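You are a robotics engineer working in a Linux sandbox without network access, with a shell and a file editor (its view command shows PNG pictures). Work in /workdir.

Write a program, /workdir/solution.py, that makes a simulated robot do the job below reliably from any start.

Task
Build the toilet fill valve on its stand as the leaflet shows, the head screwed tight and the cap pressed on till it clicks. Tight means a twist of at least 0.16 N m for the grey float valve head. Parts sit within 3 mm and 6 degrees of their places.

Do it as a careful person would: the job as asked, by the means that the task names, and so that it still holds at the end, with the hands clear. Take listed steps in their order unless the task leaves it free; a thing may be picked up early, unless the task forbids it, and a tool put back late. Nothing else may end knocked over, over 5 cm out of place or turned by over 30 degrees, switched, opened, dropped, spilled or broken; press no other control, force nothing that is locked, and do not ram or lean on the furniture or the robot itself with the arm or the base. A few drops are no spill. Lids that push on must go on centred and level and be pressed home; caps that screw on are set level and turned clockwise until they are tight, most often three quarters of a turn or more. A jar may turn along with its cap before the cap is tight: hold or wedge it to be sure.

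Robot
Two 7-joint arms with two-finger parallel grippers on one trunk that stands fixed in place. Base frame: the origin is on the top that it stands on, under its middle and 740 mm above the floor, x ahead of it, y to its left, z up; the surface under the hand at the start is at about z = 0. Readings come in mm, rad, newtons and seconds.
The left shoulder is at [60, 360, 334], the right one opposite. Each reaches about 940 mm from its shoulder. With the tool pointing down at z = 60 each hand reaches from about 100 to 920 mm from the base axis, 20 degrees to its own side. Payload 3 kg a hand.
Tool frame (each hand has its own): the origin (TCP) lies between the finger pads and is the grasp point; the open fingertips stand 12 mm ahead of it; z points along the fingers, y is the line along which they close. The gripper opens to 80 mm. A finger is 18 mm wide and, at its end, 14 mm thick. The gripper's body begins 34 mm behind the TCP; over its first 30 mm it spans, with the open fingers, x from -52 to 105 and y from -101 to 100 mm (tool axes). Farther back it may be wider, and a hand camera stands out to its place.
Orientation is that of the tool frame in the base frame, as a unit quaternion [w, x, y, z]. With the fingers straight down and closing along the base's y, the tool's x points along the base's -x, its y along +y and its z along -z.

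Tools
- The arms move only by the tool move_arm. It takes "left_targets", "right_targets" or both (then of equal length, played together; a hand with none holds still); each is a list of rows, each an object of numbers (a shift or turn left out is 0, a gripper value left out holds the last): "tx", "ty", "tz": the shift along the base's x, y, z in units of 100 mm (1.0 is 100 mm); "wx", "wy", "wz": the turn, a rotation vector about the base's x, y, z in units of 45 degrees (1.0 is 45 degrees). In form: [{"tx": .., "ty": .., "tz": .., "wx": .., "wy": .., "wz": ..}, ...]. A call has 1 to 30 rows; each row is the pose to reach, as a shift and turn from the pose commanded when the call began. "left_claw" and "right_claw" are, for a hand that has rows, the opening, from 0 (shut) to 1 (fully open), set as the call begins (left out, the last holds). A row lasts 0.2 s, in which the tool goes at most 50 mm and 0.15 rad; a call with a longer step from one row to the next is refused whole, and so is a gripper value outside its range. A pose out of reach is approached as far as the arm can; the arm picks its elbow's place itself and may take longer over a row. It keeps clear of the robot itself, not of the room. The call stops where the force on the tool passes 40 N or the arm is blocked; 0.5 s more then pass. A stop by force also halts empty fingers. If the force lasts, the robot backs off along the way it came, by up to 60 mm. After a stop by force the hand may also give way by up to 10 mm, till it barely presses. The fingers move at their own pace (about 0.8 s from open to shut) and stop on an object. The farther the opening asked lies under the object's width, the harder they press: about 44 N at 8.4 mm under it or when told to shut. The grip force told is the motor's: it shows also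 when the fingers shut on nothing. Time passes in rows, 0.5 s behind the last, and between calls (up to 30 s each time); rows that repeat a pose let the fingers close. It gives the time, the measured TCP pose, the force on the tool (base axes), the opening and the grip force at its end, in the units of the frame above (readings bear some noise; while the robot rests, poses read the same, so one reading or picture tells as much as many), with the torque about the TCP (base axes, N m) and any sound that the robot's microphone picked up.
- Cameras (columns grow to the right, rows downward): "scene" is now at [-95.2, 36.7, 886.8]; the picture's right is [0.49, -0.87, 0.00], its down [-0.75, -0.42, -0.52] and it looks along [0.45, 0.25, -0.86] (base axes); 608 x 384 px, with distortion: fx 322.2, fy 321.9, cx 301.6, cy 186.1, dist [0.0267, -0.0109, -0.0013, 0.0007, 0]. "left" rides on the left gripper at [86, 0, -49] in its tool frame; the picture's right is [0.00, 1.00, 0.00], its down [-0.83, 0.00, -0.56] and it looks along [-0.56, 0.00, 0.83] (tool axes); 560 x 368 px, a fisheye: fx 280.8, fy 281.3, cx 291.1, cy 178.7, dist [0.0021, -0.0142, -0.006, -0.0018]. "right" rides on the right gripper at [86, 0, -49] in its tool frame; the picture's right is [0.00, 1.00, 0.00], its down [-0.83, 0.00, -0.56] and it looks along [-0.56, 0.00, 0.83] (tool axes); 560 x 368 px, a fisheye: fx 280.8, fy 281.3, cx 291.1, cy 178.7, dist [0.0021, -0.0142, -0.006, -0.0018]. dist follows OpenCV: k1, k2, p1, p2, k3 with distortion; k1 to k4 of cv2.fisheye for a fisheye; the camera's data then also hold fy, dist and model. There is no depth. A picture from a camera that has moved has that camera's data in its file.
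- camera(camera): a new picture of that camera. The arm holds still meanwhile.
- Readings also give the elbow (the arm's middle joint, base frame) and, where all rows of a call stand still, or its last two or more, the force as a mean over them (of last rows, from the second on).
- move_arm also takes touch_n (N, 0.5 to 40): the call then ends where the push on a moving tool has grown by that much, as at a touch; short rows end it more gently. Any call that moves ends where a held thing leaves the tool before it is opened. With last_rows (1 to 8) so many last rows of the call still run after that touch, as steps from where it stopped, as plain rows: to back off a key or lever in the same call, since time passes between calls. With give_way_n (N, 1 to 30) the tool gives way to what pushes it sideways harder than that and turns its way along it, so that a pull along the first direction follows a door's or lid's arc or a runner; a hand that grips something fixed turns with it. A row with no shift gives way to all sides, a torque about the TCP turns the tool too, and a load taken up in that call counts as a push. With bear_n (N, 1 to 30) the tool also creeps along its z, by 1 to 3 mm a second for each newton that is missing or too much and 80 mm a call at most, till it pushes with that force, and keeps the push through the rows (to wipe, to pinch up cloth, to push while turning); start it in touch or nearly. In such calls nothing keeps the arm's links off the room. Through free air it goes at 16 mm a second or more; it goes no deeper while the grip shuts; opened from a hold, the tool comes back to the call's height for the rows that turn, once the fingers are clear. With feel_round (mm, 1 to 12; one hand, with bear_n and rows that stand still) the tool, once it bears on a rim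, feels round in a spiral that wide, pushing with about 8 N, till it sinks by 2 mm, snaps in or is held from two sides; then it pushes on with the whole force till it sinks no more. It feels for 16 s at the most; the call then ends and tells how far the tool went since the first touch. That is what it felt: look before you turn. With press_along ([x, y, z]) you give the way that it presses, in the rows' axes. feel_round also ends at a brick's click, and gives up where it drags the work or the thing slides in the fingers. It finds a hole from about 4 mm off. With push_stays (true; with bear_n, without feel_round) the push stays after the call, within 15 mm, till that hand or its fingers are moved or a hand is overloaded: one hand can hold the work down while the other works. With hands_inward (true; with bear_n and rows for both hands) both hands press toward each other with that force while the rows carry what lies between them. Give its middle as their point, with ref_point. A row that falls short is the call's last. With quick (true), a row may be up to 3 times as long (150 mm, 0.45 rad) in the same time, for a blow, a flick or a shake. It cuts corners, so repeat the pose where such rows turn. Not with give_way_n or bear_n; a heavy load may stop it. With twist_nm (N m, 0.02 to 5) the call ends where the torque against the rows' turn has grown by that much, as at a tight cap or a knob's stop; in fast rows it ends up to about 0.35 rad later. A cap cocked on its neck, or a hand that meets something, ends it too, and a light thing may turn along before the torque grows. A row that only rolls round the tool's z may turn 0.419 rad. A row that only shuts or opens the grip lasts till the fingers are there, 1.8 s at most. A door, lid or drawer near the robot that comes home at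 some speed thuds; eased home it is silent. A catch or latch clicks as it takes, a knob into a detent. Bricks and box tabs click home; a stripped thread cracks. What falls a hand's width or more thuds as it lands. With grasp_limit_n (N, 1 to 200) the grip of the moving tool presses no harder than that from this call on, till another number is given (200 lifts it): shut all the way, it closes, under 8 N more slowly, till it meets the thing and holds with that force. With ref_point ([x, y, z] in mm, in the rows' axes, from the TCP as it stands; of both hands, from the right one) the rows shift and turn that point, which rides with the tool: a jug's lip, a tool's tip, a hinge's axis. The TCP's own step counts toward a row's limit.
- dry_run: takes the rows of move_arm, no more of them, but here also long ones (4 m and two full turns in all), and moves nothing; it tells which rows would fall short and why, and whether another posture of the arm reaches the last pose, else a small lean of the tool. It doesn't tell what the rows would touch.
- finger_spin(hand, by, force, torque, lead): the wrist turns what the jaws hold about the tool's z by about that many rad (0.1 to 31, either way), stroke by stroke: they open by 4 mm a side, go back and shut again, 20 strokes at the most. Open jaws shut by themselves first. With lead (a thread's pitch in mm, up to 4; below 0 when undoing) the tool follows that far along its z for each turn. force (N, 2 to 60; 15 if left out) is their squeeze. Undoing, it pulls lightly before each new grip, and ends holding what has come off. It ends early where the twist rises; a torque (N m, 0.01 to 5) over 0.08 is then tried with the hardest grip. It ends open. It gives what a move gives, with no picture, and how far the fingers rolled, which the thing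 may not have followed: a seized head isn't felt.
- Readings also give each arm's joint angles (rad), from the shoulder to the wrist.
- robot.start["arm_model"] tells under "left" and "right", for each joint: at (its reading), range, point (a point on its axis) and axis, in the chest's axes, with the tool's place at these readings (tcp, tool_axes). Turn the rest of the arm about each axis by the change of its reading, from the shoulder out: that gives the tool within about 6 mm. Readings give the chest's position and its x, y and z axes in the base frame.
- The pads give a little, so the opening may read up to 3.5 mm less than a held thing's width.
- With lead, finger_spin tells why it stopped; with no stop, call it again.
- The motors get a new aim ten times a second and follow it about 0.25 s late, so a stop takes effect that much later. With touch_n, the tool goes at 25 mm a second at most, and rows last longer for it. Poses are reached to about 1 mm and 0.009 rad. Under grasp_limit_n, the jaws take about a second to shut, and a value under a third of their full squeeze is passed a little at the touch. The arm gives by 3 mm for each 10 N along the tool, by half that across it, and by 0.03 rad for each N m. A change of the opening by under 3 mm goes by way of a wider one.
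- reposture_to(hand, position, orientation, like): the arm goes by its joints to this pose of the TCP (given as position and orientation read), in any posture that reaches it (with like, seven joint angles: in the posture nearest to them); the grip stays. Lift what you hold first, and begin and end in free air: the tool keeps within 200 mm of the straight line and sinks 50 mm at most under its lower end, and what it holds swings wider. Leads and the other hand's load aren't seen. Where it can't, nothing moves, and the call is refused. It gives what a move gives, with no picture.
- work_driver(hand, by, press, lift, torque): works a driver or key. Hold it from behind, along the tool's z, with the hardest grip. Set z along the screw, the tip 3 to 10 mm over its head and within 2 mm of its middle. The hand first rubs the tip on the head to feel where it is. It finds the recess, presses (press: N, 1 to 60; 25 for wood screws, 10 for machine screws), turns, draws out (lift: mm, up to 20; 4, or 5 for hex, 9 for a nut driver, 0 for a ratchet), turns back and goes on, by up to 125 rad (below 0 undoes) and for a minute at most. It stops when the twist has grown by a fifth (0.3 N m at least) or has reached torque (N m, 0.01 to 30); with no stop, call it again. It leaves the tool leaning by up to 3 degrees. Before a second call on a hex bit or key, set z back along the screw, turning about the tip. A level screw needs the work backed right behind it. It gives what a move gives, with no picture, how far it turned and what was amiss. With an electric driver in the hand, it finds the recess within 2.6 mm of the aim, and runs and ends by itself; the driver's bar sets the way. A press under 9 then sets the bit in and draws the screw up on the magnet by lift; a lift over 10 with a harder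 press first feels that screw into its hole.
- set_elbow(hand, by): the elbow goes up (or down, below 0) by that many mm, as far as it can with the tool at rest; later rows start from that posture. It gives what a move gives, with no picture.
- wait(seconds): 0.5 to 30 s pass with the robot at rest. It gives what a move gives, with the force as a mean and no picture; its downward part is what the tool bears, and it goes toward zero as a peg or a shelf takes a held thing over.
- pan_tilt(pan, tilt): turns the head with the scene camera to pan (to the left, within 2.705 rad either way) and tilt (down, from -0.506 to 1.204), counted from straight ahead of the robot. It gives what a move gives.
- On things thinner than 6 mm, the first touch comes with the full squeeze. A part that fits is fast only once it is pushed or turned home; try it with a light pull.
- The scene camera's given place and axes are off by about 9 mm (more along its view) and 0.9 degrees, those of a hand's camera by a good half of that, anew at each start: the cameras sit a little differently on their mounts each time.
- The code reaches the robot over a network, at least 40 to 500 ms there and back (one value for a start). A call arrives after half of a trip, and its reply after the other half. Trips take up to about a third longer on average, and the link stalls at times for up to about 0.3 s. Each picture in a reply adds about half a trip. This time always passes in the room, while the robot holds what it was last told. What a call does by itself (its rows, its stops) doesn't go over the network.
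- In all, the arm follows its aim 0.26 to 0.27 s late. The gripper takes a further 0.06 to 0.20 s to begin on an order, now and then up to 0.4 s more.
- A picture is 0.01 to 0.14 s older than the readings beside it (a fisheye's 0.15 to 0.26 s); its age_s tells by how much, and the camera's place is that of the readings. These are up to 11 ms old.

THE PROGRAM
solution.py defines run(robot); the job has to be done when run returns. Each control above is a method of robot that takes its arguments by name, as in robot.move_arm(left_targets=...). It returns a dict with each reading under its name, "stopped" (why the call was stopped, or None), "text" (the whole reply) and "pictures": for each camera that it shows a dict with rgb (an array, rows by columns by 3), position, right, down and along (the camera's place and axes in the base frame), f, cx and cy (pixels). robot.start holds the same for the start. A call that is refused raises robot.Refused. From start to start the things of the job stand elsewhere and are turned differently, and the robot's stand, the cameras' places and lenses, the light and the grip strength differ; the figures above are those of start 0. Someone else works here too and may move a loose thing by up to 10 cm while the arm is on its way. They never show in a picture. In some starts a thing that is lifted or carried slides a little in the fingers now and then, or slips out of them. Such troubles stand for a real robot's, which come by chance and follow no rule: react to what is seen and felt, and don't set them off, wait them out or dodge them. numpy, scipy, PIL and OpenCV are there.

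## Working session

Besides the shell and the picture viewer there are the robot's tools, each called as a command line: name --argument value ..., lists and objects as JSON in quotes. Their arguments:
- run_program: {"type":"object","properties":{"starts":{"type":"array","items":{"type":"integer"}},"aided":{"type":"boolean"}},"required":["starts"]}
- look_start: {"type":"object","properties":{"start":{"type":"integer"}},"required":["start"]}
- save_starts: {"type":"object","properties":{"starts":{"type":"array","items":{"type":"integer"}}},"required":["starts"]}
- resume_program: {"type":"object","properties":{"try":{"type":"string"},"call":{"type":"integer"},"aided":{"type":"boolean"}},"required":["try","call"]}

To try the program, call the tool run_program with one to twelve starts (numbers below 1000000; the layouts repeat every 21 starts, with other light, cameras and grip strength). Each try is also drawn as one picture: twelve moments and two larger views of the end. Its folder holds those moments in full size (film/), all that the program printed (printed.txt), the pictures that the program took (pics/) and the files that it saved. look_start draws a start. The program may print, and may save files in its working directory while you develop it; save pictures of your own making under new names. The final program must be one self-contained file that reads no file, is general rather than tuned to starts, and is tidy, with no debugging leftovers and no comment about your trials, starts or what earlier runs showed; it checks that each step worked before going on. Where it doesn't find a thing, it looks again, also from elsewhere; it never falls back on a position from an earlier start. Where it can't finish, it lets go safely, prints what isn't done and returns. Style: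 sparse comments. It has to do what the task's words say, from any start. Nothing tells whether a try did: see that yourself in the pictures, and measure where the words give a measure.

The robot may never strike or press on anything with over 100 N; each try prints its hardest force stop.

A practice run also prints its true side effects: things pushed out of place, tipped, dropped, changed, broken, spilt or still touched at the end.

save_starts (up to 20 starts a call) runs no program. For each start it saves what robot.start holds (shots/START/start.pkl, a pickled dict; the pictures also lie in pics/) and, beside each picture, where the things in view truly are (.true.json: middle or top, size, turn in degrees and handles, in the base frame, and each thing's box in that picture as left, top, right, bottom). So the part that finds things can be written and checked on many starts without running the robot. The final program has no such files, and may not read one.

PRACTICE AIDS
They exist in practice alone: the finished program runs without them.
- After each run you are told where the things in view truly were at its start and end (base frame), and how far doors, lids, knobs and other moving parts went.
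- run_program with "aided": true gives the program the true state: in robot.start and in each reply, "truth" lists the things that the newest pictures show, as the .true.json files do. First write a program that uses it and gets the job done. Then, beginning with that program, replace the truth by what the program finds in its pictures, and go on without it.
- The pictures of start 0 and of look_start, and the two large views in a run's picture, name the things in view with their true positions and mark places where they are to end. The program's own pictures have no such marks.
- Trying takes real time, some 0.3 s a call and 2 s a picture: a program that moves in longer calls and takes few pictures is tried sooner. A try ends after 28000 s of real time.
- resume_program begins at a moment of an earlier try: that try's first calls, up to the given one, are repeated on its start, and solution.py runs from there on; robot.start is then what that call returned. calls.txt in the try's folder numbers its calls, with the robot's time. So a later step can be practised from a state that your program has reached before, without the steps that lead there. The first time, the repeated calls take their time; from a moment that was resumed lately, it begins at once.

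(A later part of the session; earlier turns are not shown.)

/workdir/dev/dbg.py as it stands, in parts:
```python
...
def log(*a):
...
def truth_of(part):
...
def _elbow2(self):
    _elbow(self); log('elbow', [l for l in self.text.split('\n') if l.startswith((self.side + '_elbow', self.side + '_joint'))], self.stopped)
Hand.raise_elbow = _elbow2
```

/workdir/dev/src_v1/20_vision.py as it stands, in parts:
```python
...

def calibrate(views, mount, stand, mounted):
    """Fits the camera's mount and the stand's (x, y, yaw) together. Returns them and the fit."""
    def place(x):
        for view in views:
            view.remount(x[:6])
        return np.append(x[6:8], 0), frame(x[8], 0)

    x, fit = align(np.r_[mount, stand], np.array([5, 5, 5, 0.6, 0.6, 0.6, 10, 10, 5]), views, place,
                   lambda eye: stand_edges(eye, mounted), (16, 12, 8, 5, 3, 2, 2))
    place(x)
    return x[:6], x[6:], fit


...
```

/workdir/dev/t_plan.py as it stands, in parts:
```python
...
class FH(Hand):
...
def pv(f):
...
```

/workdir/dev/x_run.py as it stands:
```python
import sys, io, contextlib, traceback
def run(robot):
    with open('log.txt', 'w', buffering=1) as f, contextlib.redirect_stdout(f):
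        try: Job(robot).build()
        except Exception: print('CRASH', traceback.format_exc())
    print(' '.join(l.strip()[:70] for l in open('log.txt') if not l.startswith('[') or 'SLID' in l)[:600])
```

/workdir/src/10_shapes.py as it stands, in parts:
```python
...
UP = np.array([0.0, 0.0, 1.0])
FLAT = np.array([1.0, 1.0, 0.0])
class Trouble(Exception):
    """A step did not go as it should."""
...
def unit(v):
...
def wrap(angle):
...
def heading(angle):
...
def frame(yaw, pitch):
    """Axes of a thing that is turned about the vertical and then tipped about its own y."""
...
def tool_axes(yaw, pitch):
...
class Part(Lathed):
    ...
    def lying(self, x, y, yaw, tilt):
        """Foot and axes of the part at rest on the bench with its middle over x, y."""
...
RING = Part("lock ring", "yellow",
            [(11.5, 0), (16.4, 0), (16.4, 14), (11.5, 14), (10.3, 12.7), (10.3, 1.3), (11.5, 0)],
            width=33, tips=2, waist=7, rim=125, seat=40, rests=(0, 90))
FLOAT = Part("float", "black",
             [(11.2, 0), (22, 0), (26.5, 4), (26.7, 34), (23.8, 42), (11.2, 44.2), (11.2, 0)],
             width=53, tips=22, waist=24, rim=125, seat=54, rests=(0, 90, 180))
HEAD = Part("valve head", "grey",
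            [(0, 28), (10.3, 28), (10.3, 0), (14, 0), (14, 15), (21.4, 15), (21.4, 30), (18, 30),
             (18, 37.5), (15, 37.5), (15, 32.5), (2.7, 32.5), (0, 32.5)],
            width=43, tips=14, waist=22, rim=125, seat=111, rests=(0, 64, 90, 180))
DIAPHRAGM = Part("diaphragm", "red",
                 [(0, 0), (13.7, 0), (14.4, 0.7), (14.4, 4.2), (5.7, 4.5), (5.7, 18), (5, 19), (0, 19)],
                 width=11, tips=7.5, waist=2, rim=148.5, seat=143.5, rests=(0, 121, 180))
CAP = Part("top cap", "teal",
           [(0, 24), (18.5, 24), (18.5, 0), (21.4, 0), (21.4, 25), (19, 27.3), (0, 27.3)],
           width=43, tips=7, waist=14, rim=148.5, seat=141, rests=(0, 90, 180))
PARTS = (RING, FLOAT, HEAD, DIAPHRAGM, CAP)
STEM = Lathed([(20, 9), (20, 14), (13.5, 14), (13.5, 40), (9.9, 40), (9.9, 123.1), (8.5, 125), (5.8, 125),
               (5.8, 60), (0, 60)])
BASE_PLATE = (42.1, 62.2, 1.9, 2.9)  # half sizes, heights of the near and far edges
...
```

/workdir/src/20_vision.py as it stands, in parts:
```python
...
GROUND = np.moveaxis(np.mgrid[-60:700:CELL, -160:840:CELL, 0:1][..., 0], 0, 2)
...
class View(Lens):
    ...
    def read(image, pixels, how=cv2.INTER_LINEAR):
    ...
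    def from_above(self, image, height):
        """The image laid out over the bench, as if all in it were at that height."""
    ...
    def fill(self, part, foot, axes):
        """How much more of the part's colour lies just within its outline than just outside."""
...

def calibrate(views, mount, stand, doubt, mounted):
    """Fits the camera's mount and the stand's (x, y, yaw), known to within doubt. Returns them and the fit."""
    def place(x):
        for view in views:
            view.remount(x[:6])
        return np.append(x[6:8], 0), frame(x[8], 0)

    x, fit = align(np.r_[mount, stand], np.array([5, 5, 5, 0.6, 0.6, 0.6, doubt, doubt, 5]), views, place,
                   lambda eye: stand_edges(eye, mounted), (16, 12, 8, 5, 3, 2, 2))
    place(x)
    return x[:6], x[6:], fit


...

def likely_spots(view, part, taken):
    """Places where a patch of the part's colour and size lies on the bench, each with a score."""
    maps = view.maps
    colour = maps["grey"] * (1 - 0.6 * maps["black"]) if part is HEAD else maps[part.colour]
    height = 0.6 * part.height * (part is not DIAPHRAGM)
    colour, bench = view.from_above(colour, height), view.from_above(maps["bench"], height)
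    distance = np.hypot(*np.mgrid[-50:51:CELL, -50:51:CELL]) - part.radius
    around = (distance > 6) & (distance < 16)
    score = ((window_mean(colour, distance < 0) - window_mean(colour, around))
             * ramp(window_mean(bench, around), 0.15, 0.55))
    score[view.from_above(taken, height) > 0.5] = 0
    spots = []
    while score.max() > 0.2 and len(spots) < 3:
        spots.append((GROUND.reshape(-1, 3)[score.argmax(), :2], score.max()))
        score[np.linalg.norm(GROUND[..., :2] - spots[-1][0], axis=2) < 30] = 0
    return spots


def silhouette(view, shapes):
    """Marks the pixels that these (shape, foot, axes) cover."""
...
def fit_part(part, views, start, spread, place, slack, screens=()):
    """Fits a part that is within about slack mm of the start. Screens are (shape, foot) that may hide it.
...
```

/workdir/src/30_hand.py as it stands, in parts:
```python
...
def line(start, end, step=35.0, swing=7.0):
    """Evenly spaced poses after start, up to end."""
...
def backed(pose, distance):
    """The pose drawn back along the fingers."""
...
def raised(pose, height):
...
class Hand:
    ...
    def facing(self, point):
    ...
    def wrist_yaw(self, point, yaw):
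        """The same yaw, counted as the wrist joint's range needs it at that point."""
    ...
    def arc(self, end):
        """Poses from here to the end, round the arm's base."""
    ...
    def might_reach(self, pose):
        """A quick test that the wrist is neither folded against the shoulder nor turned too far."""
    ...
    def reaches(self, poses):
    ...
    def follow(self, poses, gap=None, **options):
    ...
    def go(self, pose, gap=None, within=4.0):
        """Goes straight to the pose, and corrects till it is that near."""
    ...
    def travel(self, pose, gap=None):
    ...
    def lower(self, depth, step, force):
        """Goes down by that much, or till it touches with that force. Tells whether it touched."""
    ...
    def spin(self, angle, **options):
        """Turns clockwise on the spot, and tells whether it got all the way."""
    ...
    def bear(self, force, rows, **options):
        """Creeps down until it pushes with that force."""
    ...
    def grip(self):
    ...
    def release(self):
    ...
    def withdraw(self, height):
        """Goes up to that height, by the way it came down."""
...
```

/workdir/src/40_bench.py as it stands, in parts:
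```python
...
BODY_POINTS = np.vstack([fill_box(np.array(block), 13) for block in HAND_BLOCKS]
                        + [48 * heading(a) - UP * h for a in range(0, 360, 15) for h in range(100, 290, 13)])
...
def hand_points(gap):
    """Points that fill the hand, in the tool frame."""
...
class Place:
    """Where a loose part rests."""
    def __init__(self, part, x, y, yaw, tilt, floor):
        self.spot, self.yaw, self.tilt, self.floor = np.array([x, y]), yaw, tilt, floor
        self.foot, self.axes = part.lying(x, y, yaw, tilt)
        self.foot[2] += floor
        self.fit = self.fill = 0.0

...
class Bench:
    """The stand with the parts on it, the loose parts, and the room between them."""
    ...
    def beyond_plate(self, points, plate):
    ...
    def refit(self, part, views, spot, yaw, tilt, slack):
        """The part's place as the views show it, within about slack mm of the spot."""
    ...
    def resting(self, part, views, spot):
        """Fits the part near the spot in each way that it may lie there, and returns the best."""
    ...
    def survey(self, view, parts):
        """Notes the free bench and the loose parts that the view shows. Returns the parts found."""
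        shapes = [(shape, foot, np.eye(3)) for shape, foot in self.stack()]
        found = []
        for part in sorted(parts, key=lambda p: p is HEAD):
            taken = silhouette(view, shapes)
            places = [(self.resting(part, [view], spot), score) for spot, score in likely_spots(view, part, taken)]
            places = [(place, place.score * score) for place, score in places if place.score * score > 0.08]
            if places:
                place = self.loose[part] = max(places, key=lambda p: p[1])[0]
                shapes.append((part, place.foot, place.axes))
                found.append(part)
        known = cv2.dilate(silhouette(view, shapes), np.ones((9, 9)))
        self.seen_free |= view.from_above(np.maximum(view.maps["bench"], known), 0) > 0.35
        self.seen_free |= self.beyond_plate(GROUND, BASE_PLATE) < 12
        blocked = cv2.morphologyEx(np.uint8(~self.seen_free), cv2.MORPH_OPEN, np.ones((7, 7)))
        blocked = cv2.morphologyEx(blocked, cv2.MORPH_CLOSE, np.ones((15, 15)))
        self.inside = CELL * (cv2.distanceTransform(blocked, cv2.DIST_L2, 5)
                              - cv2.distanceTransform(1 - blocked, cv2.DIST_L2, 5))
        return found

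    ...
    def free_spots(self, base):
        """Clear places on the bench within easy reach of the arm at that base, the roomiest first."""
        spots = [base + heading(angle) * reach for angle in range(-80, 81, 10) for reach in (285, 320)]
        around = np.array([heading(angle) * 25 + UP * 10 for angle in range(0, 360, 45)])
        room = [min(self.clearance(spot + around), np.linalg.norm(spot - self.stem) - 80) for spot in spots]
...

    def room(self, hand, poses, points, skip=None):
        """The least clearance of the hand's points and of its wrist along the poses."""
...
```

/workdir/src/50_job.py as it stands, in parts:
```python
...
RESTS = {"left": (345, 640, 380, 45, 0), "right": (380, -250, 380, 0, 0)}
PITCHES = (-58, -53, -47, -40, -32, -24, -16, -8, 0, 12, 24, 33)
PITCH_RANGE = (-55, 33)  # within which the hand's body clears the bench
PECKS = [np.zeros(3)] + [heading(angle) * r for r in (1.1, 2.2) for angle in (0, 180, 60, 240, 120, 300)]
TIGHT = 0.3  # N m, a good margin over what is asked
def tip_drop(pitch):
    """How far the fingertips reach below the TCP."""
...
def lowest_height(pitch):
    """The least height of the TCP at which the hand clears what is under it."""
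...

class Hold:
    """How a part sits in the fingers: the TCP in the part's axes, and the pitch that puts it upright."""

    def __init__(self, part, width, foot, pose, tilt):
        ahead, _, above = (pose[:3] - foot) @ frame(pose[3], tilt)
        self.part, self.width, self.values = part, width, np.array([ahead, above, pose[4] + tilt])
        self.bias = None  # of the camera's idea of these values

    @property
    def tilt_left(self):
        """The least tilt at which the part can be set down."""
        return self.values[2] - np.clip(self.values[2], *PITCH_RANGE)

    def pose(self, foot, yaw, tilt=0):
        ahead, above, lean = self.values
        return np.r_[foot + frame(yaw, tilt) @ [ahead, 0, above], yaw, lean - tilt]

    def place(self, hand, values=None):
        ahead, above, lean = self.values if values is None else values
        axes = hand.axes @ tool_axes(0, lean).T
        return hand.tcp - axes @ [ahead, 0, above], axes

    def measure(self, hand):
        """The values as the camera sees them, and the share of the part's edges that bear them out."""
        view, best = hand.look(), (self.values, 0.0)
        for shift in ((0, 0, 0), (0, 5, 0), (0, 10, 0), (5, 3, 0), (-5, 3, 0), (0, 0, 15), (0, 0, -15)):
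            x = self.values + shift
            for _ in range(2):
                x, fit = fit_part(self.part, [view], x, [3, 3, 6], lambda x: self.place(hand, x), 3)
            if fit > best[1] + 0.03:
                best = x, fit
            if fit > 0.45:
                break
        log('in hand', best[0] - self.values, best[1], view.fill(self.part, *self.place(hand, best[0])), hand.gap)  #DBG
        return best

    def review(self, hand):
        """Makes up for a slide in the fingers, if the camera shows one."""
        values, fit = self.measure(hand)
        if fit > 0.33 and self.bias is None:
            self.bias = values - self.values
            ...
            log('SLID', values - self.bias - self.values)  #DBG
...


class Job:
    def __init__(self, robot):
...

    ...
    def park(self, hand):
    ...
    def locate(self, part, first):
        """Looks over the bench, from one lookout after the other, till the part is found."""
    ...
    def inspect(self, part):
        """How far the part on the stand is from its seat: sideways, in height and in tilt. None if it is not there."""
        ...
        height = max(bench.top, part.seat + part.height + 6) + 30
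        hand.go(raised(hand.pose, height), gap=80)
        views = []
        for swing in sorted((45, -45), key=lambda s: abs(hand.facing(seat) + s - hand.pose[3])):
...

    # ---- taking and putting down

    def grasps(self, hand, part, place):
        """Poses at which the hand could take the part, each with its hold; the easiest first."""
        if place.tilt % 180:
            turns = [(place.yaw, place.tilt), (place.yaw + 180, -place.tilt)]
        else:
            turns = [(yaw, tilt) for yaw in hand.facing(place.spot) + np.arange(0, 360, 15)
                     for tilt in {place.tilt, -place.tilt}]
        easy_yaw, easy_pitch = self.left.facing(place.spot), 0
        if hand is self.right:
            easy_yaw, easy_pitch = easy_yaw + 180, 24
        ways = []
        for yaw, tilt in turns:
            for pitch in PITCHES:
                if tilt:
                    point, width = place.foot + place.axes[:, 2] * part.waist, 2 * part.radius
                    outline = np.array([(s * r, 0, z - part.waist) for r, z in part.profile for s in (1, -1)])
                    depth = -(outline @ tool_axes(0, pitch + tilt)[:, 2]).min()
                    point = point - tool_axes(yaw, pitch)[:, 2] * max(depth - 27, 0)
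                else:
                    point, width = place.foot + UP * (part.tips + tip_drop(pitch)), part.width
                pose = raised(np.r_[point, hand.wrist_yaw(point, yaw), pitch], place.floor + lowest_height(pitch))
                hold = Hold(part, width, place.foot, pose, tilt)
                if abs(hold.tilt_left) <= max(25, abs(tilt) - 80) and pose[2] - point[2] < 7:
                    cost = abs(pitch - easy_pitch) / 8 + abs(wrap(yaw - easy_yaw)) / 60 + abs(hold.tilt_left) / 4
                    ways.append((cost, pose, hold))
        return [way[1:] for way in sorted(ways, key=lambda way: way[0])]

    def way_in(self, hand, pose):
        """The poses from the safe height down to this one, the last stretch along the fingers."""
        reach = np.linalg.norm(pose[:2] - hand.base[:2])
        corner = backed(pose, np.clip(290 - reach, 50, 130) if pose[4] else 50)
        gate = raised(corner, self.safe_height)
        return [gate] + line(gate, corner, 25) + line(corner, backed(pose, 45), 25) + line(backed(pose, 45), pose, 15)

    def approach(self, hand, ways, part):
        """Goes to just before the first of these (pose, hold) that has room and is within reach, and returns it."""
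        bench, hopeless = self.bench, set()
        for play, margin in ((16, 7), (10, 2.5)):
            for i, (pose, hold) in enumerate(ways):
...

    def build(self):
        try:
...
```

```bash
cd /workdir && python3 - <<'E'
s=open('/workdir/src/20_vision.py').read()
s=s.replace('''def calibrate(views, mount, stand, doubt, mounted):
    """Fits the camera's mount and the stand's (x, y, yaw), known to within doubt. Returns them and the fit."""''','''def calibrate(views, mount, stand, mounted):
    """Fits the camera's mount and the stand's (x, y, yaw) together. Returns them and the fit."""''')
s=s.replace("np.array([5, 5, 5, 0.6, 0.6, 0.6, doubt, doubt, 5])","np.array([5, 5, 5, 0.6, 0.6, 0.6, 10, 10, 5])")
s=s.replace("def likely_spots(view, part, taken):","def likely_spots(view, part, taken, plate):")
s=s.replace('''colour, bench = view.from_above(colour, height), view.from_above(maps["bench"], height)''','''colour, bench = view.from_above(colour, height), np.maximum(view.from_above(maps["bench"], height), plate)''')
open('/workdir/src/20_vision.py','w').write(s)
s=open('/workdir/src/40_bench.py').read()
s=s.replace('''        self.spot, self.yaw, self.tilt, self.floor = np.array([x, y]), yaw, tilt, floor
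''','''        self.spot, self.tilt, self.floor = np.array([x, y]), tilt, floor
        self.yaw = yaw if tilt % 180 else 0
''')
s=s.replace('''        found = []
        for part in sorted(parts''','''        plate = self.beyond_plate(GROUND, BASE_PLATE)
        found = []
        for part in sorted(parts''')
s=s.replace('''            taken = silhouette(view, shapes)
            places = [(self.resting(part, [view], spot), score) for spot, score in likely_spots(view, part, taken)]
''','''            spots = likely_spots(view, part, silhouette(view, shapes), (plate < 0) & (part in self.disturbed))
            places = [(self.resting(part, [view], spot), score) for spot, score in spots]
''')
s=s.replace("self.seen_free |= self.beyond_plate(GROUND, BASE_PLATE) < 12","self.seen_free |= plate < 12")
s=s.replace("range(-80, 81, 10) for reach in (285, 320)","range(-70, 51, 10) for reach in (285, 320)")
open('/workdir/src/40_bench.py','w').write(s)

s=open('/workdir/src/50_job.py').read()
head=s[:s.index("class Hold:")]
look=s[s.index("class Job:"):s.index("    # ---- taking and putting down")]
hold='''class Hold:
    """How a part sits in the fingers: the TCP in the part's axes, and the pitch that puts it upright.

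    A part that lies over and is only to be moved is held roughly, and set down as it lay.
    """

    def __init__(self, part, place, pose, tilt):
        self.part, self.rough = part, tilt is None
        if self.rough:
            self.values = np.array([0, pose[2] - place.floor, pose[4]])
            self.skew, self.tilt = place.yaw - pose[3], place.tilt
            self.width = part.height if abs(heading(self.skew)[1]) > 0.7 else 2 * part.radius
        else:
            ahead, _, above = (pose[:3] - place.foot) @ frame(pose[3], tilt)
            self.values = np.array([ahead, above, pose[4] + tilt])
            self.skew, self.tilt = 0, self.values[2] - np.clip(self.values[2], *PITCH_RANGE)
            self.width = 2 * part.radius if tilt else part.width
        self.bias = None  # of the camera's idea of the values

    def pose(self, foot, yaw, tilt=0):
        ahead, above, lean = self.values
        return np.r_[foot + frame(yaw, tilt) @ [ahead, 0, above], yaw, lean - tilt]

    def place(self, hand, values=None):
        ahead, above, lean = self.values if values is None else values
        axes = hand.axes @ tool_axes(0, lean).T
        return hand.tcp - axes @ [ahead, 0, above], axes

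    def setting_down(self, spot, yaw):
        """The hand's pose that sets the part down there, and how the part will then rest."""
        if self.rough:
            return self.pose(spot, yaw), Place(self.part, *spot[:2], yaw + self.skew, self.tilt, 0)
        pose = self.pose(self.part.lying(*spot[:2], yaw, self.tilt)[0], yaw, self.tilt)
        return raised(pose, lowest_height(pose[4])), Place(self.part, *spot[:2], yaw, 90 * round(self.tilt / 90), 0)

    def measure(self, hand):
        """The values as the camera sees them, and the share of the part's edges that bear them out."""
        view, best = hand.look(), (self.values, 0.0)
        for shift in ((0, 0, 0), (0, 5, 0), (0, 10, 0), (5, 3, 0), (-5, 3, 0), (0, 0, 15), (0, 0, -15)):
            x = self.values + shift
            for _ in range(2):
                x, fit = fit_part(self.part, [view], x, [3, 3, 6], lambda x: self.place(hand, x), 3)
            if fit > best[1] + 0.03:
                best = x, fit
            if fit > 0.45:
                break
        log('in hand', best[0] - self.values, best[1], view.fill(self.part, *self.place(hand, best[0])), hand.gap, true_hold(hand, self))  #DBG
        return best

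    def review(self, hand):
        """Makes up for a slide in the fingers, if the camera shows one."""
        if self.rough or self.tilt:
            return
        values, fit = self.measure(hand)
        if fit > 0.33 and self.bias is None:
            self.bias = values - self.values
        elif fit > 0.33 and np.any(np.abs(values - self.bias - self.values) > [1, 2.2, 2.5]):
            log('SLID', values - self.bias - self.values)  #DBG
            self.values = values - self.bias


def grasps(hand, part, place):
    """Ways to take the part as (pose, tilt of the part against the hand's yaw); no tilt means a rough hold."""
    middle = place.foot + place.axes[:, 2] * part.waist
    if place.tilt % 180:
        turns = [(place.yaw, place.tilt), (place.yaw + 180, -place.tilt)]
    else:
        turns = [(yaw, tilt) for yaw in hand.facing(middle) + np.arange(0, 360, 15) for tilt in {place.tilt, -place.tilt}]
    outline = np.array([(side * r, 0, z - part.waist) for r, z in part.profile for side in (1, -1)])
    for pitch in PITCHES:
        lowest = place.floor + lowest_height(pitch)
        for yaw, tilt in turns:
            yaw = hand.wrist_yaw(middle, yaw)
            if not tilt:
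                yield raised(np.r_[place.foot + UP * (part.tips + tip_drop(pitch)), yaw, pitch], lowest), 0
                continue
            depth = -(outline @ tool_axes(0, pitch + tilt)[:, 2]).min()
            pose = backed(np.r_[middle, yaw, pitch], max(depth - 27, 0))
            pose, lean = raised(pose, lowest), pitch + tilt
            if lowest < middle[2] + 7:
                turns_up = abs(lean - np.clip(lean, *PITCH_RANGE)) <= max(25, abs(tilt) - 80)
                yield pose, tilt if turns_up else None
            if tilt % 180 and part is not DIAPHRAGM:
                top = place.floor + 2 * part.radius - 6
                yield np.r_[place.spot, max(top, lowest), hand.wrist_yaw(middle, yaw + 90), pitch], None


'''
rest='''    # ---- taking and putting down

    def way_in(self, hand, pose):
        """The poses from the safe height down to this one, the last stretch along the fingers."""
        reach = np.linalg.norm(pose[:2] - hand.base[:2])
        corner = backed(pose, np.clip(290 - reach, 50, 130) if pose[4] else 50)
        gate = raised(corner, self.safe_height)
        return [gate] + line(gate, corner, 25) + line(corner, backed(pose, 45), 25) + line(backed(pose, 45), pose, 16)

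    def approach(self, hand, ways, part):
        """Goes to just before the first of these (pose, width) that has room and is within reach.

        Returns its index, or None.
        """
        bench, hopeless = self.bench, set()
        for play, margin in ((16, 7), (10, 2.5)):
            for i, (pose, width) in enumerate(ways):
                if i in hopeless or not hand.might_reach(pose):
                    continue
                points, descent = hand_points(width + play), self.way_in(hand, pose)
                if bench.room(hand, descent, points, part) < margin:
                    continue
                route = hand.arc(descent[0])
                beyond = pose + np.r_[7 * unit((self.left.base - pose[:3]) * FLAT), 0, 0]
                if bench.room(hand, route, points) > 5 and hand.reaches(route + descent + [beyond]):
                    log('plan', hand.side, pose, width, play, len(hopeless))  #DBG
                    hand.follow(route, gap=None if hand.hold else width + play)
                    hand.way_out = descent[::-1]
                    hand.follow(descent[1:-3])
                    return i
                hopeless.add(i)
        return None

    def pick(self, hand, part, trusting):
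        """Takes the part and lifts it. Tells whether the hand had a way to get at it.

        If trusting, it goes by the survey where the look from close by is unclear.
        """
        bench, place = self.bench, self.bench.loose[part]
        easy_yaw, easy_pitch = self.left.facing(place.spot), 0
        if hand is self.right:
            easy_yaw, easy_pitch = easy_yaw + 180, 24

        def effort(way):
            hold = Hold(part, place, *way)
            return (abs(way[0][4] - easy_pitch) / 8 + abs(wrap(way[0][3] - easy_yaw)) / 60
                    + (100 if hold.rough else abs(hold.tilt) / 4))

        ways = sorted(grasps(hand, part, place), key=effort)
        chosen = self.approach(hand, [(way[0], Hold(part, place, *way).width) for way in ways], part)
        if chosen is None:
            return False
        view, near = hand.look(), place
        for slack in (6, 3):
            near = bench.refit(part, [view], near.spot, near.yaw, near.tilt, slack)
        log('near', near.spot, near.yaw, near.fit, near.fill, truth_of(part))  #DBG
        if near.fit < 0.33 or near.fill < 0.12 or np.linalg.norm(near.spot - place.spot) > 7:
            if not trusting:
                raise Trouble(f"the {part.name} is no longer where it was seen")
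            near = place
        pose, tilt = ways[chosen]
        pose = pose + np.r_[near.spot - place.spot, 0, wrap(near.yaw - place.yaw), 0]
        hand.go(backed(pose, 25), within=1.5)
        hand.follow(line(hand.pose, pose, 5), touch_n=4)
        if np.linalg.norm(hand.tcp - pose[:3]) > 0.8:
            hand.follow([pose], touch_n=4)
        hand.grip()
        log('grip', hand.gap, hand.force, hand.tcp - pose[:3], tilt)  #DBG
        hold = Hold(part, near, hand.pose, tilt)
        if abs(hand.gap - hold.width) > (8 if hold.rough else 4):
            bench.disturbed.add(part)
            raise Trouble(f"the {part.name} was not gripped as planned")
        hand.hold = hold
        del bench.loose[part]
        hold.review(hand)
        hand.follow([hand.pose + [0, 0, 6, 0, 0]])
        hand.withdraw(self.safe_height)
        return True

    def within_grasp(self, part, place):
        """Whether the left hand would have room to take the part from there, and not just roughly."""
        points = hand_points(2 * part.radius + 16)
        return any(tilt is not None and self.left.might_reach(pose) and self.bench.room(self.left, [pose], points) > 10
                   for pose, tilt in grasps(self.left, part, place))

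    def put_down(self, hand):
        """Sets the held part on a free spot, as nearly upright as the hand can."""
        hold, poses = hand.hold, []
        hold.review(hand)
        for spot in self.bench.free_spots(self.left.base)[:6]:
            for swing in sorted(range(-180, 180, 45), key=abs):
                pose, place = hold.setting_down(spot, hand.wrist_yaw(spot, hand.facing(spot) + swing))
                if place.tilt == 0 or self.within_grasp(hold.part, place):
                    poses.append(pose)
        chosen = self.approach(hand, [(pose, hold.width) for pose in poses], None)
        if chosen is None:
            raise Trouble(f"there is no room to put the {hold.part.name} down")
        hand.go(poses[chosen] + [0, 0, 12, 0, 0], within=1)
        hand.lower(12, 2, 4)
        log('put down', hand.tcp - poses[chosen][:3], hand.stopped)  #DBG
        hand.release()
        hand.withdraw(self.safe_height)

    def take(self, part, trusting):
        """Tells whether the left hand has the part upright. If not, it was set where that hand can take it better."""
        upright = self.bench.loose[part].tilt == 0
        if self.pick(self.left, part, trusting):
            if not upright:
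                self.put_down(self.left)
            return upright
        self.park(self.left)
        if not self.right.calibrated:
            self.calibrate(self.right, [])
        if not self.pick(self.right, part, trusting):
            raise Trouble(f"the {part.name} is out of reach")
        self.put_down(self.right)
        self.park(self.right)
        return False

    def recover(self, trouble):
        """Empties both hands and brings them clear."""
        print(f"Trouble: {trouble}.")
        log('recover', self.left.tcp, self.right.tcp)  #DBG
        for hand in (self.right, self.left):
            if hand.hold:
                self.bench.disturbed.add(hand.hold.part)
            if hand.hold and not isinstance(trouble, Slipped):
                with suppress(Slipped):
                    try:
                        hand.withdraw(self.safe_height)
                        self.put_down(hand)
                    except self.troubles:
                        hand.lower(hand.tcp[2] - 15, 5, 5)
            hand.release()
            hand.withdraw(self.safe_height)
        if self.right.tcp[1] > RESTS["right"][1] + 50:
            self.park(self.right)

    # ---- fitting

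    def carry(self, hold):
        """Brings the part over the stem."""
        hand, bench, part = self.left, self.bench, hold.part
        points = hand_points(part.width)
        for swing in (15, 45, -15, -45, 75, -75, 100, -105, -135, -165):
            yaw = hand.facing(bench.stem) + swing
            gate = raised(hold.pose(bench.stem + UP * (bench.top + 45), yaw), self.safe_height)
            low = raised(hold.pose(bench.stem + UP * part.seat, yaw), STEM.height - 28)
            route = hand.arc(gate)
            if (bench.room(hand, route, points) > 5 and bench.room(hand, [low], BODY_POINTS) > 2
                    and hand.reaches(route + line(gate, low))):
                hand.follow(route)
                hold.review(hand)
                hand.go(hold.pose(bench.stem + UP * (bench.top + 12), yaw), within=1.5)
                return
        raise Trouble(f"the {part.name} cannot be brought over the stem")

    def enter(self, hold):
        """Lowers the part past the rim that guides it, trying round about if it catches."""
        hand, part, stem = self.left, hold.part, self.bench.stem
        yaw, slides = hand.pose[3], part in (RING, FLOAT)

        def caught():
            return hold.place(hand)[0][2] > part.rim - 3.5

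        for shift in PECKS if slides else PECKS[:3]:
            hand.go(hold.pose(stem + shift + UP * (part.rim + 4), yaw), within=0.5)
            touched = hand.lower(16, 1.5, 14 if slides else 6)
            log('touched', hold.place(hand)[0] - stem, hand.force, touched)  #DBG
            if touched and caught() and not slides:
                hand.bear(10, 5, feel_round=4)
                log('felt', hold.place(hand)[0] - stem, hand.force, hand.stopped[:70])  #DBG
            if not caught():
                return
        raise Trouble(f"the {part.name} does not go on")

    def set_on(self, hold):
        """Puts the held part on the valve and lets go of it."""
        hand = self.left
        self.carry(hold)
        self.enter(hold)
        if hold.part in (RING, FLOAT):
            hand.lower(hand.tcp[2] - STEM.height + 28, 5, 14)
        elif hold.part is CAP:
            hand.bear(20, 10)
        log('set on', hold.place(hand)[0] - self.bench.stem, hand.force, hand.stopped and hand.stopped[:70])  #DBG
        hand.release()

    def screw_head(self):
        """Turns the head clockwise, stroke by stroke, till it is tight."""
        hand = self.left
        start = np.r_[self.bench.stem + UP * (HEAD.seat + 28), hand.facing(self.bench.stem) + 80, 0]
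        if abs(hand.pose[4]) > 10:
            hand.withdraw(self.safe_height)
        for _ in range(12):
            hand.go(raised(start, hand.tcp[2]), gap=HEAD.width + 14)
            hand.go(start, within=0.6)
            hand.grip()
            if abs(hand.gap - HEAD.width) > 4:
                raise Trouble("the valve head is not on the stem")
            while not self.tight and hand.pose[3] > start[3] - 150:
                if not hand.spin(hand.pose[3] - start[3] + 160, bear_n=3, twist_nm=0.1):
                    self.tighten()
                log('stroke', hand.pose, hand.force, hand.torque, hand.gap, hand.stopped and hand.stopped[:70])  #DBG
            hand.release()
            if self.tight:
                return
        raise Trouble("the valve head does not come tight")

    def tighten(self):
        hand = self.left
        for _ in range(8):
            twist = hand.twist()
            log('twist', hand.pose, hand.force, twist)  #DBG
            if twist > TIGHT:
                self.tight = True
                return
            hand.spin(np.clip((TIGHT - twist) * 30, 3, 7))

    def press_cap(self):
        """Presses on the cap's top with the shut fingers."""
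        hand, stem = self.left, self.bench.stem
        above = np.r_[stem + UP * (CAP.seat + CAP.height + 30), hand.facing(stem), 0]
        hand.withdraw(self.safe_height + 20)
        hand.travel(raised(above, hand.tcp[2]), gap=6)
        hand.go(above, within=1)
        hand.lower(21, 2, 5)
        hand.bear(28, 10)
        hand.go(above)

    def fit(self, part):
        """Fits the part, going by what the camera shows on the valve after each attempt."""
        bench, started, last = self.bench, False, None
        for attempt in range(10):
            try:
                if not started:
                    place = self.locate(part, attempt // 3)
                    unmoved, last = last is not None and np.linalg.norm(place.spot - last.spot) < 4, place
                    if not self.take(part, trusting=unmoved):
                        continue
                    self.set_on(self.left.hold)
                if part is HEAD and not self.tight:
                    self.screw_head()
                elif part is CAP and "snap" not in self.left.heard:
                    self.press_cap()
            except self.troubles as trouble:
                self.recover(trouble)
            if part in bench.loose:
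                continue
            off = self.inspect(part)
            started = off is not None and all(off < [4, 9, 10])
            fast = {HEAD: self.tight, CAP: "snap" in self.left.heard}.get(part, True)
            if started and fast and all(off < [3, 3, 6]):
                bench.mounted.append(part)
                return
            bench.disturbed.add(part)
        raise Trouble(f"the {part.name} could not be fitted")

'''
tail=s[s.index("    def build(self):"):]
look=look.replace("        hand.go(raised(hand.pose, height), gap=80)\n","        hand.go(raised(hand.pose, height), gap=80)\n")
open('/workdir/src/50_job.py','w').write(head+hold+look+rest+tail)
s=open('/workdir/dev/dbg.py').read()
s+='''
def true_hold(hand, hold):
    t = truth_of(hold.part)
    if not t: return ''
    foot, axes = hold.place(hand)
    return np.round(np.array(t[0][0]) - (foot + axes[:, 2] * hold.part.height / 2), 1), t[0][1]
'''
s=s.replace("log('elbow', [l for l in self.text.split('\\n') if l.startswith((self.side + '_elbow', self.side + '_joint'))], self.stopped)","pass")
open('/workdir/dev/dbg.py','w').write(s)
E
cd dev; cat > t_ly.py <<'E'
from t_plan import *
import time
job=Job.__new__(Job); B=job.bench=Bench([np.array([60,360,0]),np.array([60,-360,0])]); B.stand=np.array([288,180,0.]); B.mounted=list(PARTS[:1]); B.disturbed={FLOAT}
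job.left=FH(); job.right=FH('right')
t=time.time(); v=pv('../runs/020_start5/p18.pkl'); B.survey(v,PARTS[1:]); pl=B.loose[FLOAT]; print(pl.spot,pl.yaw,pl.tilt,pl.fit,pl.fill,time.time()-t)
for pose,tilt in grasps(job.left,FLOAT,pl):
    h=Hold(FLOAT,pl,pose,tilt); r=B.room(job.left,job.way_in(job.left,pose),hand_points(h.width+16),FLOAT)
    if r>0: print(pose,tilt,h.width,job.left.might_reach(pose),r); H=h
del B.loose[FLOAT]
t=time.time()
for spot in B.free_spots(job.left.base)[:6]:
    print(spot,[job.within_grasp(FLOAT,H.setting_down(spot,job.left.facing(spot)+sw)[1]) for sw in range(-180,180,45)])
print(time.time()-t)
E
python3 t_ly.py; cd ..; python3 dev/mk.py dev/dbg.py dev/x_run.py
```

```text
[401.7 199.5] 277.46189022373943 90 0.7360547580352368 0.930278 2.7699062824249268
[401.7 199.5  47.4   7.5 -24. ] None 44.2 True 4.52187550920053
[ 401.7  199.5   47.4 -172.5  -24. ] None 44.2 True 8.945837071357033
[401.7 199.5  47.4   7.5 -16. ] None 44.2 True 10.60333090421043
[ 401.7  199.5   47.4 -172.5  -16. ] None 44.2 True 12.901677213613722
[401.7 199.5  47.4   7.5  -8. ] None 44.2 True 4.8271634628339015
[169.4  59.3   0. ] [True, True, True, False, True, False, True, True]
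[157.5  92.2   0. ] [True, False, False, False, False, False, True, True]
[243.2 578.3   0. ] [False, False, True, True, True, False, False, False]
[305.1 565.7   0. ] [False, False, False, True, True, False, False, False]
[278.3 543.2   0. ] [True, True, False, True, True, True, False, True]
[265.7 605.1   0. ] [False, False, False, True, False, False, False, False]
0.6731810569763184
```

run_program --starts '[2,3,5,7,8,9]' --aided true

```text
start 2: the program ran to its end; ended at 308 s after 180 calls; force stops 1, the hardest at 40 N; side effects: none; picture: runs/022_start2/film.png
truly, at the start (base frame, mm): yellow lock ring middle [198.0, 171.0, 7.0], turned -50.0 degrees; black float middle [389.0, 333.0, 22.0], turned -84.0 degrees; red diaphragm middle [169.0, 263.0, 10.0], turned -81.0 degrees; grey float valve head middle [399.0, 427.0, 19.0], turned -95.0 degrees; teal top cap middle [336.0, 463.0, 14.0], turned -86.0 degrees; mixer leaflet middle [547.0, -240.0, 133.0], turned -90.0 degrees; fill valve leaflet middle [546.0, 299.0, 133.0], turned -91.0 degrees; mixer lever middle [249.0, -137.0, 128.0], turned -35.0 degrees; chrome dome middle [268.0, -110.0, 100.0], turned -35.0 degrees
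truly, at the end (base frame, mm): yellow lock ring middle [288.0, 180.0, 47.0], turned -35.0 degrees; black float middle [399.0, 378.0, 27.0], turned -9.0 degrees; red diaphragm middle [169.0, 263.0, 10.0], turned -81.0 degrees; grey float valve head middle [399.0, 431.0, 19.0], turned -95.0 degrees; teal top cap middle [336.0, 463.0, 14.0], turned -86.0 degrees; mixer lever middle [249.0, -137.0, 128.0], turned -35.0 degrees; chrome dome middle [268.0, -110.0, 100.0], turned -35.0 degrees; mixer leaflet middle [547.0, -240.0, 133.0], turned -90.0 degrees; new cartridge middle [357.0, -246.0, 33.0], turned -35.0 degrees; scrap tray middle [318.0, -365.0, 13.0], turned -90.0 degrees
Trouble: the left arm stopped on its way (stopped in row 5 (left hand) Trouble: the float slipped out of the fingers. Trouble: the float is out of reach. Trouble: the float is out of reach. Trouble: the float is out of reach. Trouble: the float is out of reach. Trouble: the float is out of reach. Trouble: the float is out of reach. Trouble: the float is out of reach. Trouble: the float is out of reach. Trouble: the float is out of reach. Giving up: the float could not be fitted. Not fitted: float, valve head, diaphragm, top cap.

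start 3: the program ran to its end; ended at 455 s after 348 calls; force stops 0; side effects: none; picture: runs/022_start3/film.png
truly, at the start (base frame, mm): yellow lock ring middle [219.0, 321.0, 7.0], turned -74.0 degrees; black float middle [383.0, 217.0, 22.0], turned -101.0 degrees; red diaphragm middle [158.0, 271.0, 10.0], turned -90.0 degrees; grey float valve head middle [401.0, 330.0, 19.0], turned -106.0 degrees; teal top cap middle [360.0, 433.0, 14.0], turned -111.0 degrees; fill valve leaflet middle [568.0, 282.0, 133.0], turned -87.0 degrees; mixer lever middle [249.0, -137.0, 128.0], turned -35.0 degrees; chrome dome middle [268.0, -110.0, 100.0], turned -35.0 degrees; mixer leaflet middle [547.0, -240.0, 133.0], turned -90.0 degrees
truly, at the end (base frame, mm): yellow lock ring middle [288.0, 180.0, 47.0], turned -78.0 degrees; black float middle [287.0, 180.0, 76.0], turned -125.0 degrees; grey float valve head middle [288.0, 180.0, 130.0], turned -124.0 degrees; teal top cap middle [288.0, 180.0, 155.0], turned -148.0 degrees; mixer lever middle [249.0, -137.0, 128.0], turned -35.0 degrees; chrome dome middle [268.0, -110.0, 100.0], turned -35.0 degrees; mixer leaflet middle [547.0, -240.0, 133.0], turned -90.0 degrees; new cartridge middle [357.0, -246.0, 33.0], turned -35.0 degrees; scrap tray middle [318.0, -365.0, 13.0], turned -90.0 degrees
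Trouble: the float is no longer where it was seen. The fill valve is built.

start 5: the program ran to its end; ended at 394 s after 297 calls; force stops 0; side effects: none; picture: runs/022_start5/film.png
truly, at the start (base frame, mm): yellow lock ring middle [201.0, 288.0, 7.0], turned -118.0 degrees; black float middle [390.0, 279.0, 22.0], turned -107.0 degrees; red diaphragm middle [368.0, 356.0, 10.0], turned -63.0 degrees; grey float valve head middle [389.0, 418.0, 19.0], turned -91.0 degrees; teal top cap middle [338.0, 491.0, 14.0], turned -113.0 degrees; fill valve leaflet middle [551.0, 315.0, 133.0], turned -94.0 degrees; mixer lever middle [249.0, -137.0, 128.0], turned -35.0 degrees; chrome dome middle [268.0, -110.0, 100.0], turned -35.0 degrees; mixer leaflet middle [547.0, -240.0, 133.0], turned -90.0 degrees
truly, at the end (base frame, mm): yellow lock ring middle [288.0, 180.0, 47.0], turned -166.0 degrees; black float middle [288.0, 180.0, 76.0], turned -113.0 degrees; grey float valve head middle [288.0, 180.0, 130.0], turned -125.0 degrees; teal top cap middle [288.0, 180.0, 155.0], turned -160.0 degrees; mixer lever middle [249.0, -137.0, 128.0], turned -35.0 degrees; chrome dome middle [268.0, -110.0, 100.0], turned -35.0 degrees; mixer leaflet middle [547.0, -240.0, 133.0], turned -90.0 degrees; new cartridge middle [357.0, -246.0, 33.0], turned -35.0 degrees; scrap tray middle [318.0, -365.0, 13.0], turned -90.0 degrees
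Trouble: the lock ring slipped out of the fingers. The fill valve is built.

start 7: the program ran to its end; ended at 385 s after 281 calls; force stops 0; side effects: none; picture: runs/022_start7/film.png
truly, at the start (base frame, mm): yellow lock ring middle [191.0, 287.0, 7.0], turned -106.0 degrees; black float middle [400.0, 218.0, 22.0], turned -82.0 degrees; red diaphragm middle [388.0, 291.0, 10.0], turned -79.0 degrees; grey float valve head middle [403.0, 360.0, 19.0], turned -72.0 degrees; teal top cap middle [233.0, 428.0, 14.0], turned -81.0 degrees; fill valve leaflet middle [557.0, 278.0, 133.0], turned -89.0 degrees; mixer lever middle [249.0, -137.0, 128.0], turned -35.0 degrees; chrome dome middle [268.0, -110.0, 100.0], turned -35.0 degrees; mixer leaflet middle [547.0, -240.0, 133.0], turned -90.0 degrees
truly, at the end (base frame, mm): yellow lock ring middle [288.0, 180.0, 47.0], turned -80.0 degrees; black float middle [288.0, 179.0, 76.0], turned -83.0 degrees; grey float valve head middle [288.0, 180.0, 130.0], turned -95.0 degrees; teal top cap middle [288.0, 180.0, 155.0], turned -156.0 degrees; mixer lever middle [249.0, -137.0, 128.0], turned -35.0 degrees; chrome dome middle [268.0, -110.0, 100.0], turned -35.0 degrees; mixer leaflet middle [547.0, -240.0, 133.0], turned -90.0 degrees; new cartridge middle [357.0, -246.0, 33.0], turned -35.0 degrees; scrap tray middle [318.0, -365.0, 13.0], turned -90.0 degrees
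Trouble: the lock ring is no longer where it was seen. The fill valve is built.

start 8: the program ran to its end; ended at 474 s after 345 calls; force stops 0; side effects: none; picture: runs/022_start8/film.png
truly, at the start (base frame, mm): yellow lock ring middle [302.0, 297.0, 7.0], turned -57.0 degrees; black float middle [393.0, 220.0, 22.0], turned -92.0 degrees; red diaphragm middle [250.0, 359.0, 10.0], turned -91.0 degrees; grey float valve head middle [380.0, 384.0, 19.0], turned -72.0 degrees; teal top cap middle [378.0, 509.0, 14.0], turned -107.0 degrees; fill valve leaflet middle [559.0, 379.0, 133.0], turned -85.0 degrees; mixer leaflet middle [547.0, -240.0, 133.0], turned -90.0 degrees; mixer lever middle [249.0, -137.0, 128.0], turned -35.0 degrees; chrome dome middle [268.0, -110.0, 100.0], turned -35.0 degrees
truly, at the end (base frame, mm): yellow lock ring middle [288.0, 180.0, 47.0], turned -91.0 degrees; black float middle [288.0, 180.0, 76.0], turned -90.0 degrees; grey float valve head middle [288.0, 180.0, 130.0], turned -102.0 degrees; teal top cap middle [288.0, 180.0, 155.0], turned -139.0 degrees; mixer lever middle [249.0, -137.0, 128.0], turned -35.0 degrees; chrome dome middle [268.0, -110.0, 100.0], turned -35.0 degrees; mixer leaflet middle [547.0, -240.0, 133.0], turned -90.0 degrees; new cartridge middle [357.0, -246.0, 33.0], turned -35.0 degrees; scrap tray middle [318.0, -365.0, 13.0], turned -90.0 degrees; fill valve leaflet middle [559.0, 379.0, 133.0], turned -85.0 degrees
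[49s p9] SLID [-0.82  2.61  0.7 ] [90s p15] SLID [-0.4   5.37  1.51] [132s p21] SLID [-0.12  7.91 -1.21] [309s p27] SLID [-0.76  4.25  1.26] Trouble: the top cap does not go on. [377s p34] SLID [ 1.99  9.45 -1.05] Trouble: the top cap is no longer where it was seen. The fill valve is built.

start 9: the program ran to its end; ended at 784 s after 480 calls; force stops 0; side effects: none; picture: runs/022_start9/film.png
truly, at the start (base frame, mm): yellow lock ring middle [403.0, 206.0, 7.0], turned -71.0 degrees; black float middle [371.0, 283.0, 22.0], turned -69.0 degrees; red diaphragm middle [184.0, 255.0, 10.0], turned -123.0 degrees; grey float valve head middle [406.0, 392.0, 19.0], turned -85.0 degrees; teal top cap middle [398.0, 504.0, 14.0], turned -75.0 degrees; fill valve leaflet middle [561.0, 285.0, 133.0], turned -86.0 degrees; mixer leaflet middle [547.0, -240.0, 133.0], turned -90.0 degrees; mixer lever middle [249.0, -137.0, 128.0], turned -35.0 degrees; chrome dome middle [268.0, -110.0, 100.0], turned -35.0 degrees
truly, at the end (base frame, mm): yellow lock ring middle [288.0, 180.0, 47.0], turned -79.0 degrees; black float middle [288.0, 180.0, 76.0], turned -79.0 degrees; grey float valve head middle [288.0, 180.0, 130.0], turned 21.0 degrees; teal top cap middle [288.0, 180.0, 155.0], turned -120.0 degrees; mixer lever middle [249.0, -137.0, 128.0], turned -35.0 degrees; chrome dome middle [268.0, -110.0, 100.0], turned -35.0 degrees; mixer leaflet middle [547.0, -240.0, 133.0], turned -90.0 degrees; new cartridge middle [357.0, -246.0, 33.0], turned -35.0 degrees; scrap tray middle [318.0, -365.0, 13.0], turned -90.0 degrees
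Trouble: the valve head slipped out of the fingers. Trouble: the valve head slipped out of the fingers. Trouble: the valve head is no longer where it was seen. Trouble: the valve head is no longer where it was seen. [401s p42] SLID [3.25 1.56 4.08] The fill valve is built.
```

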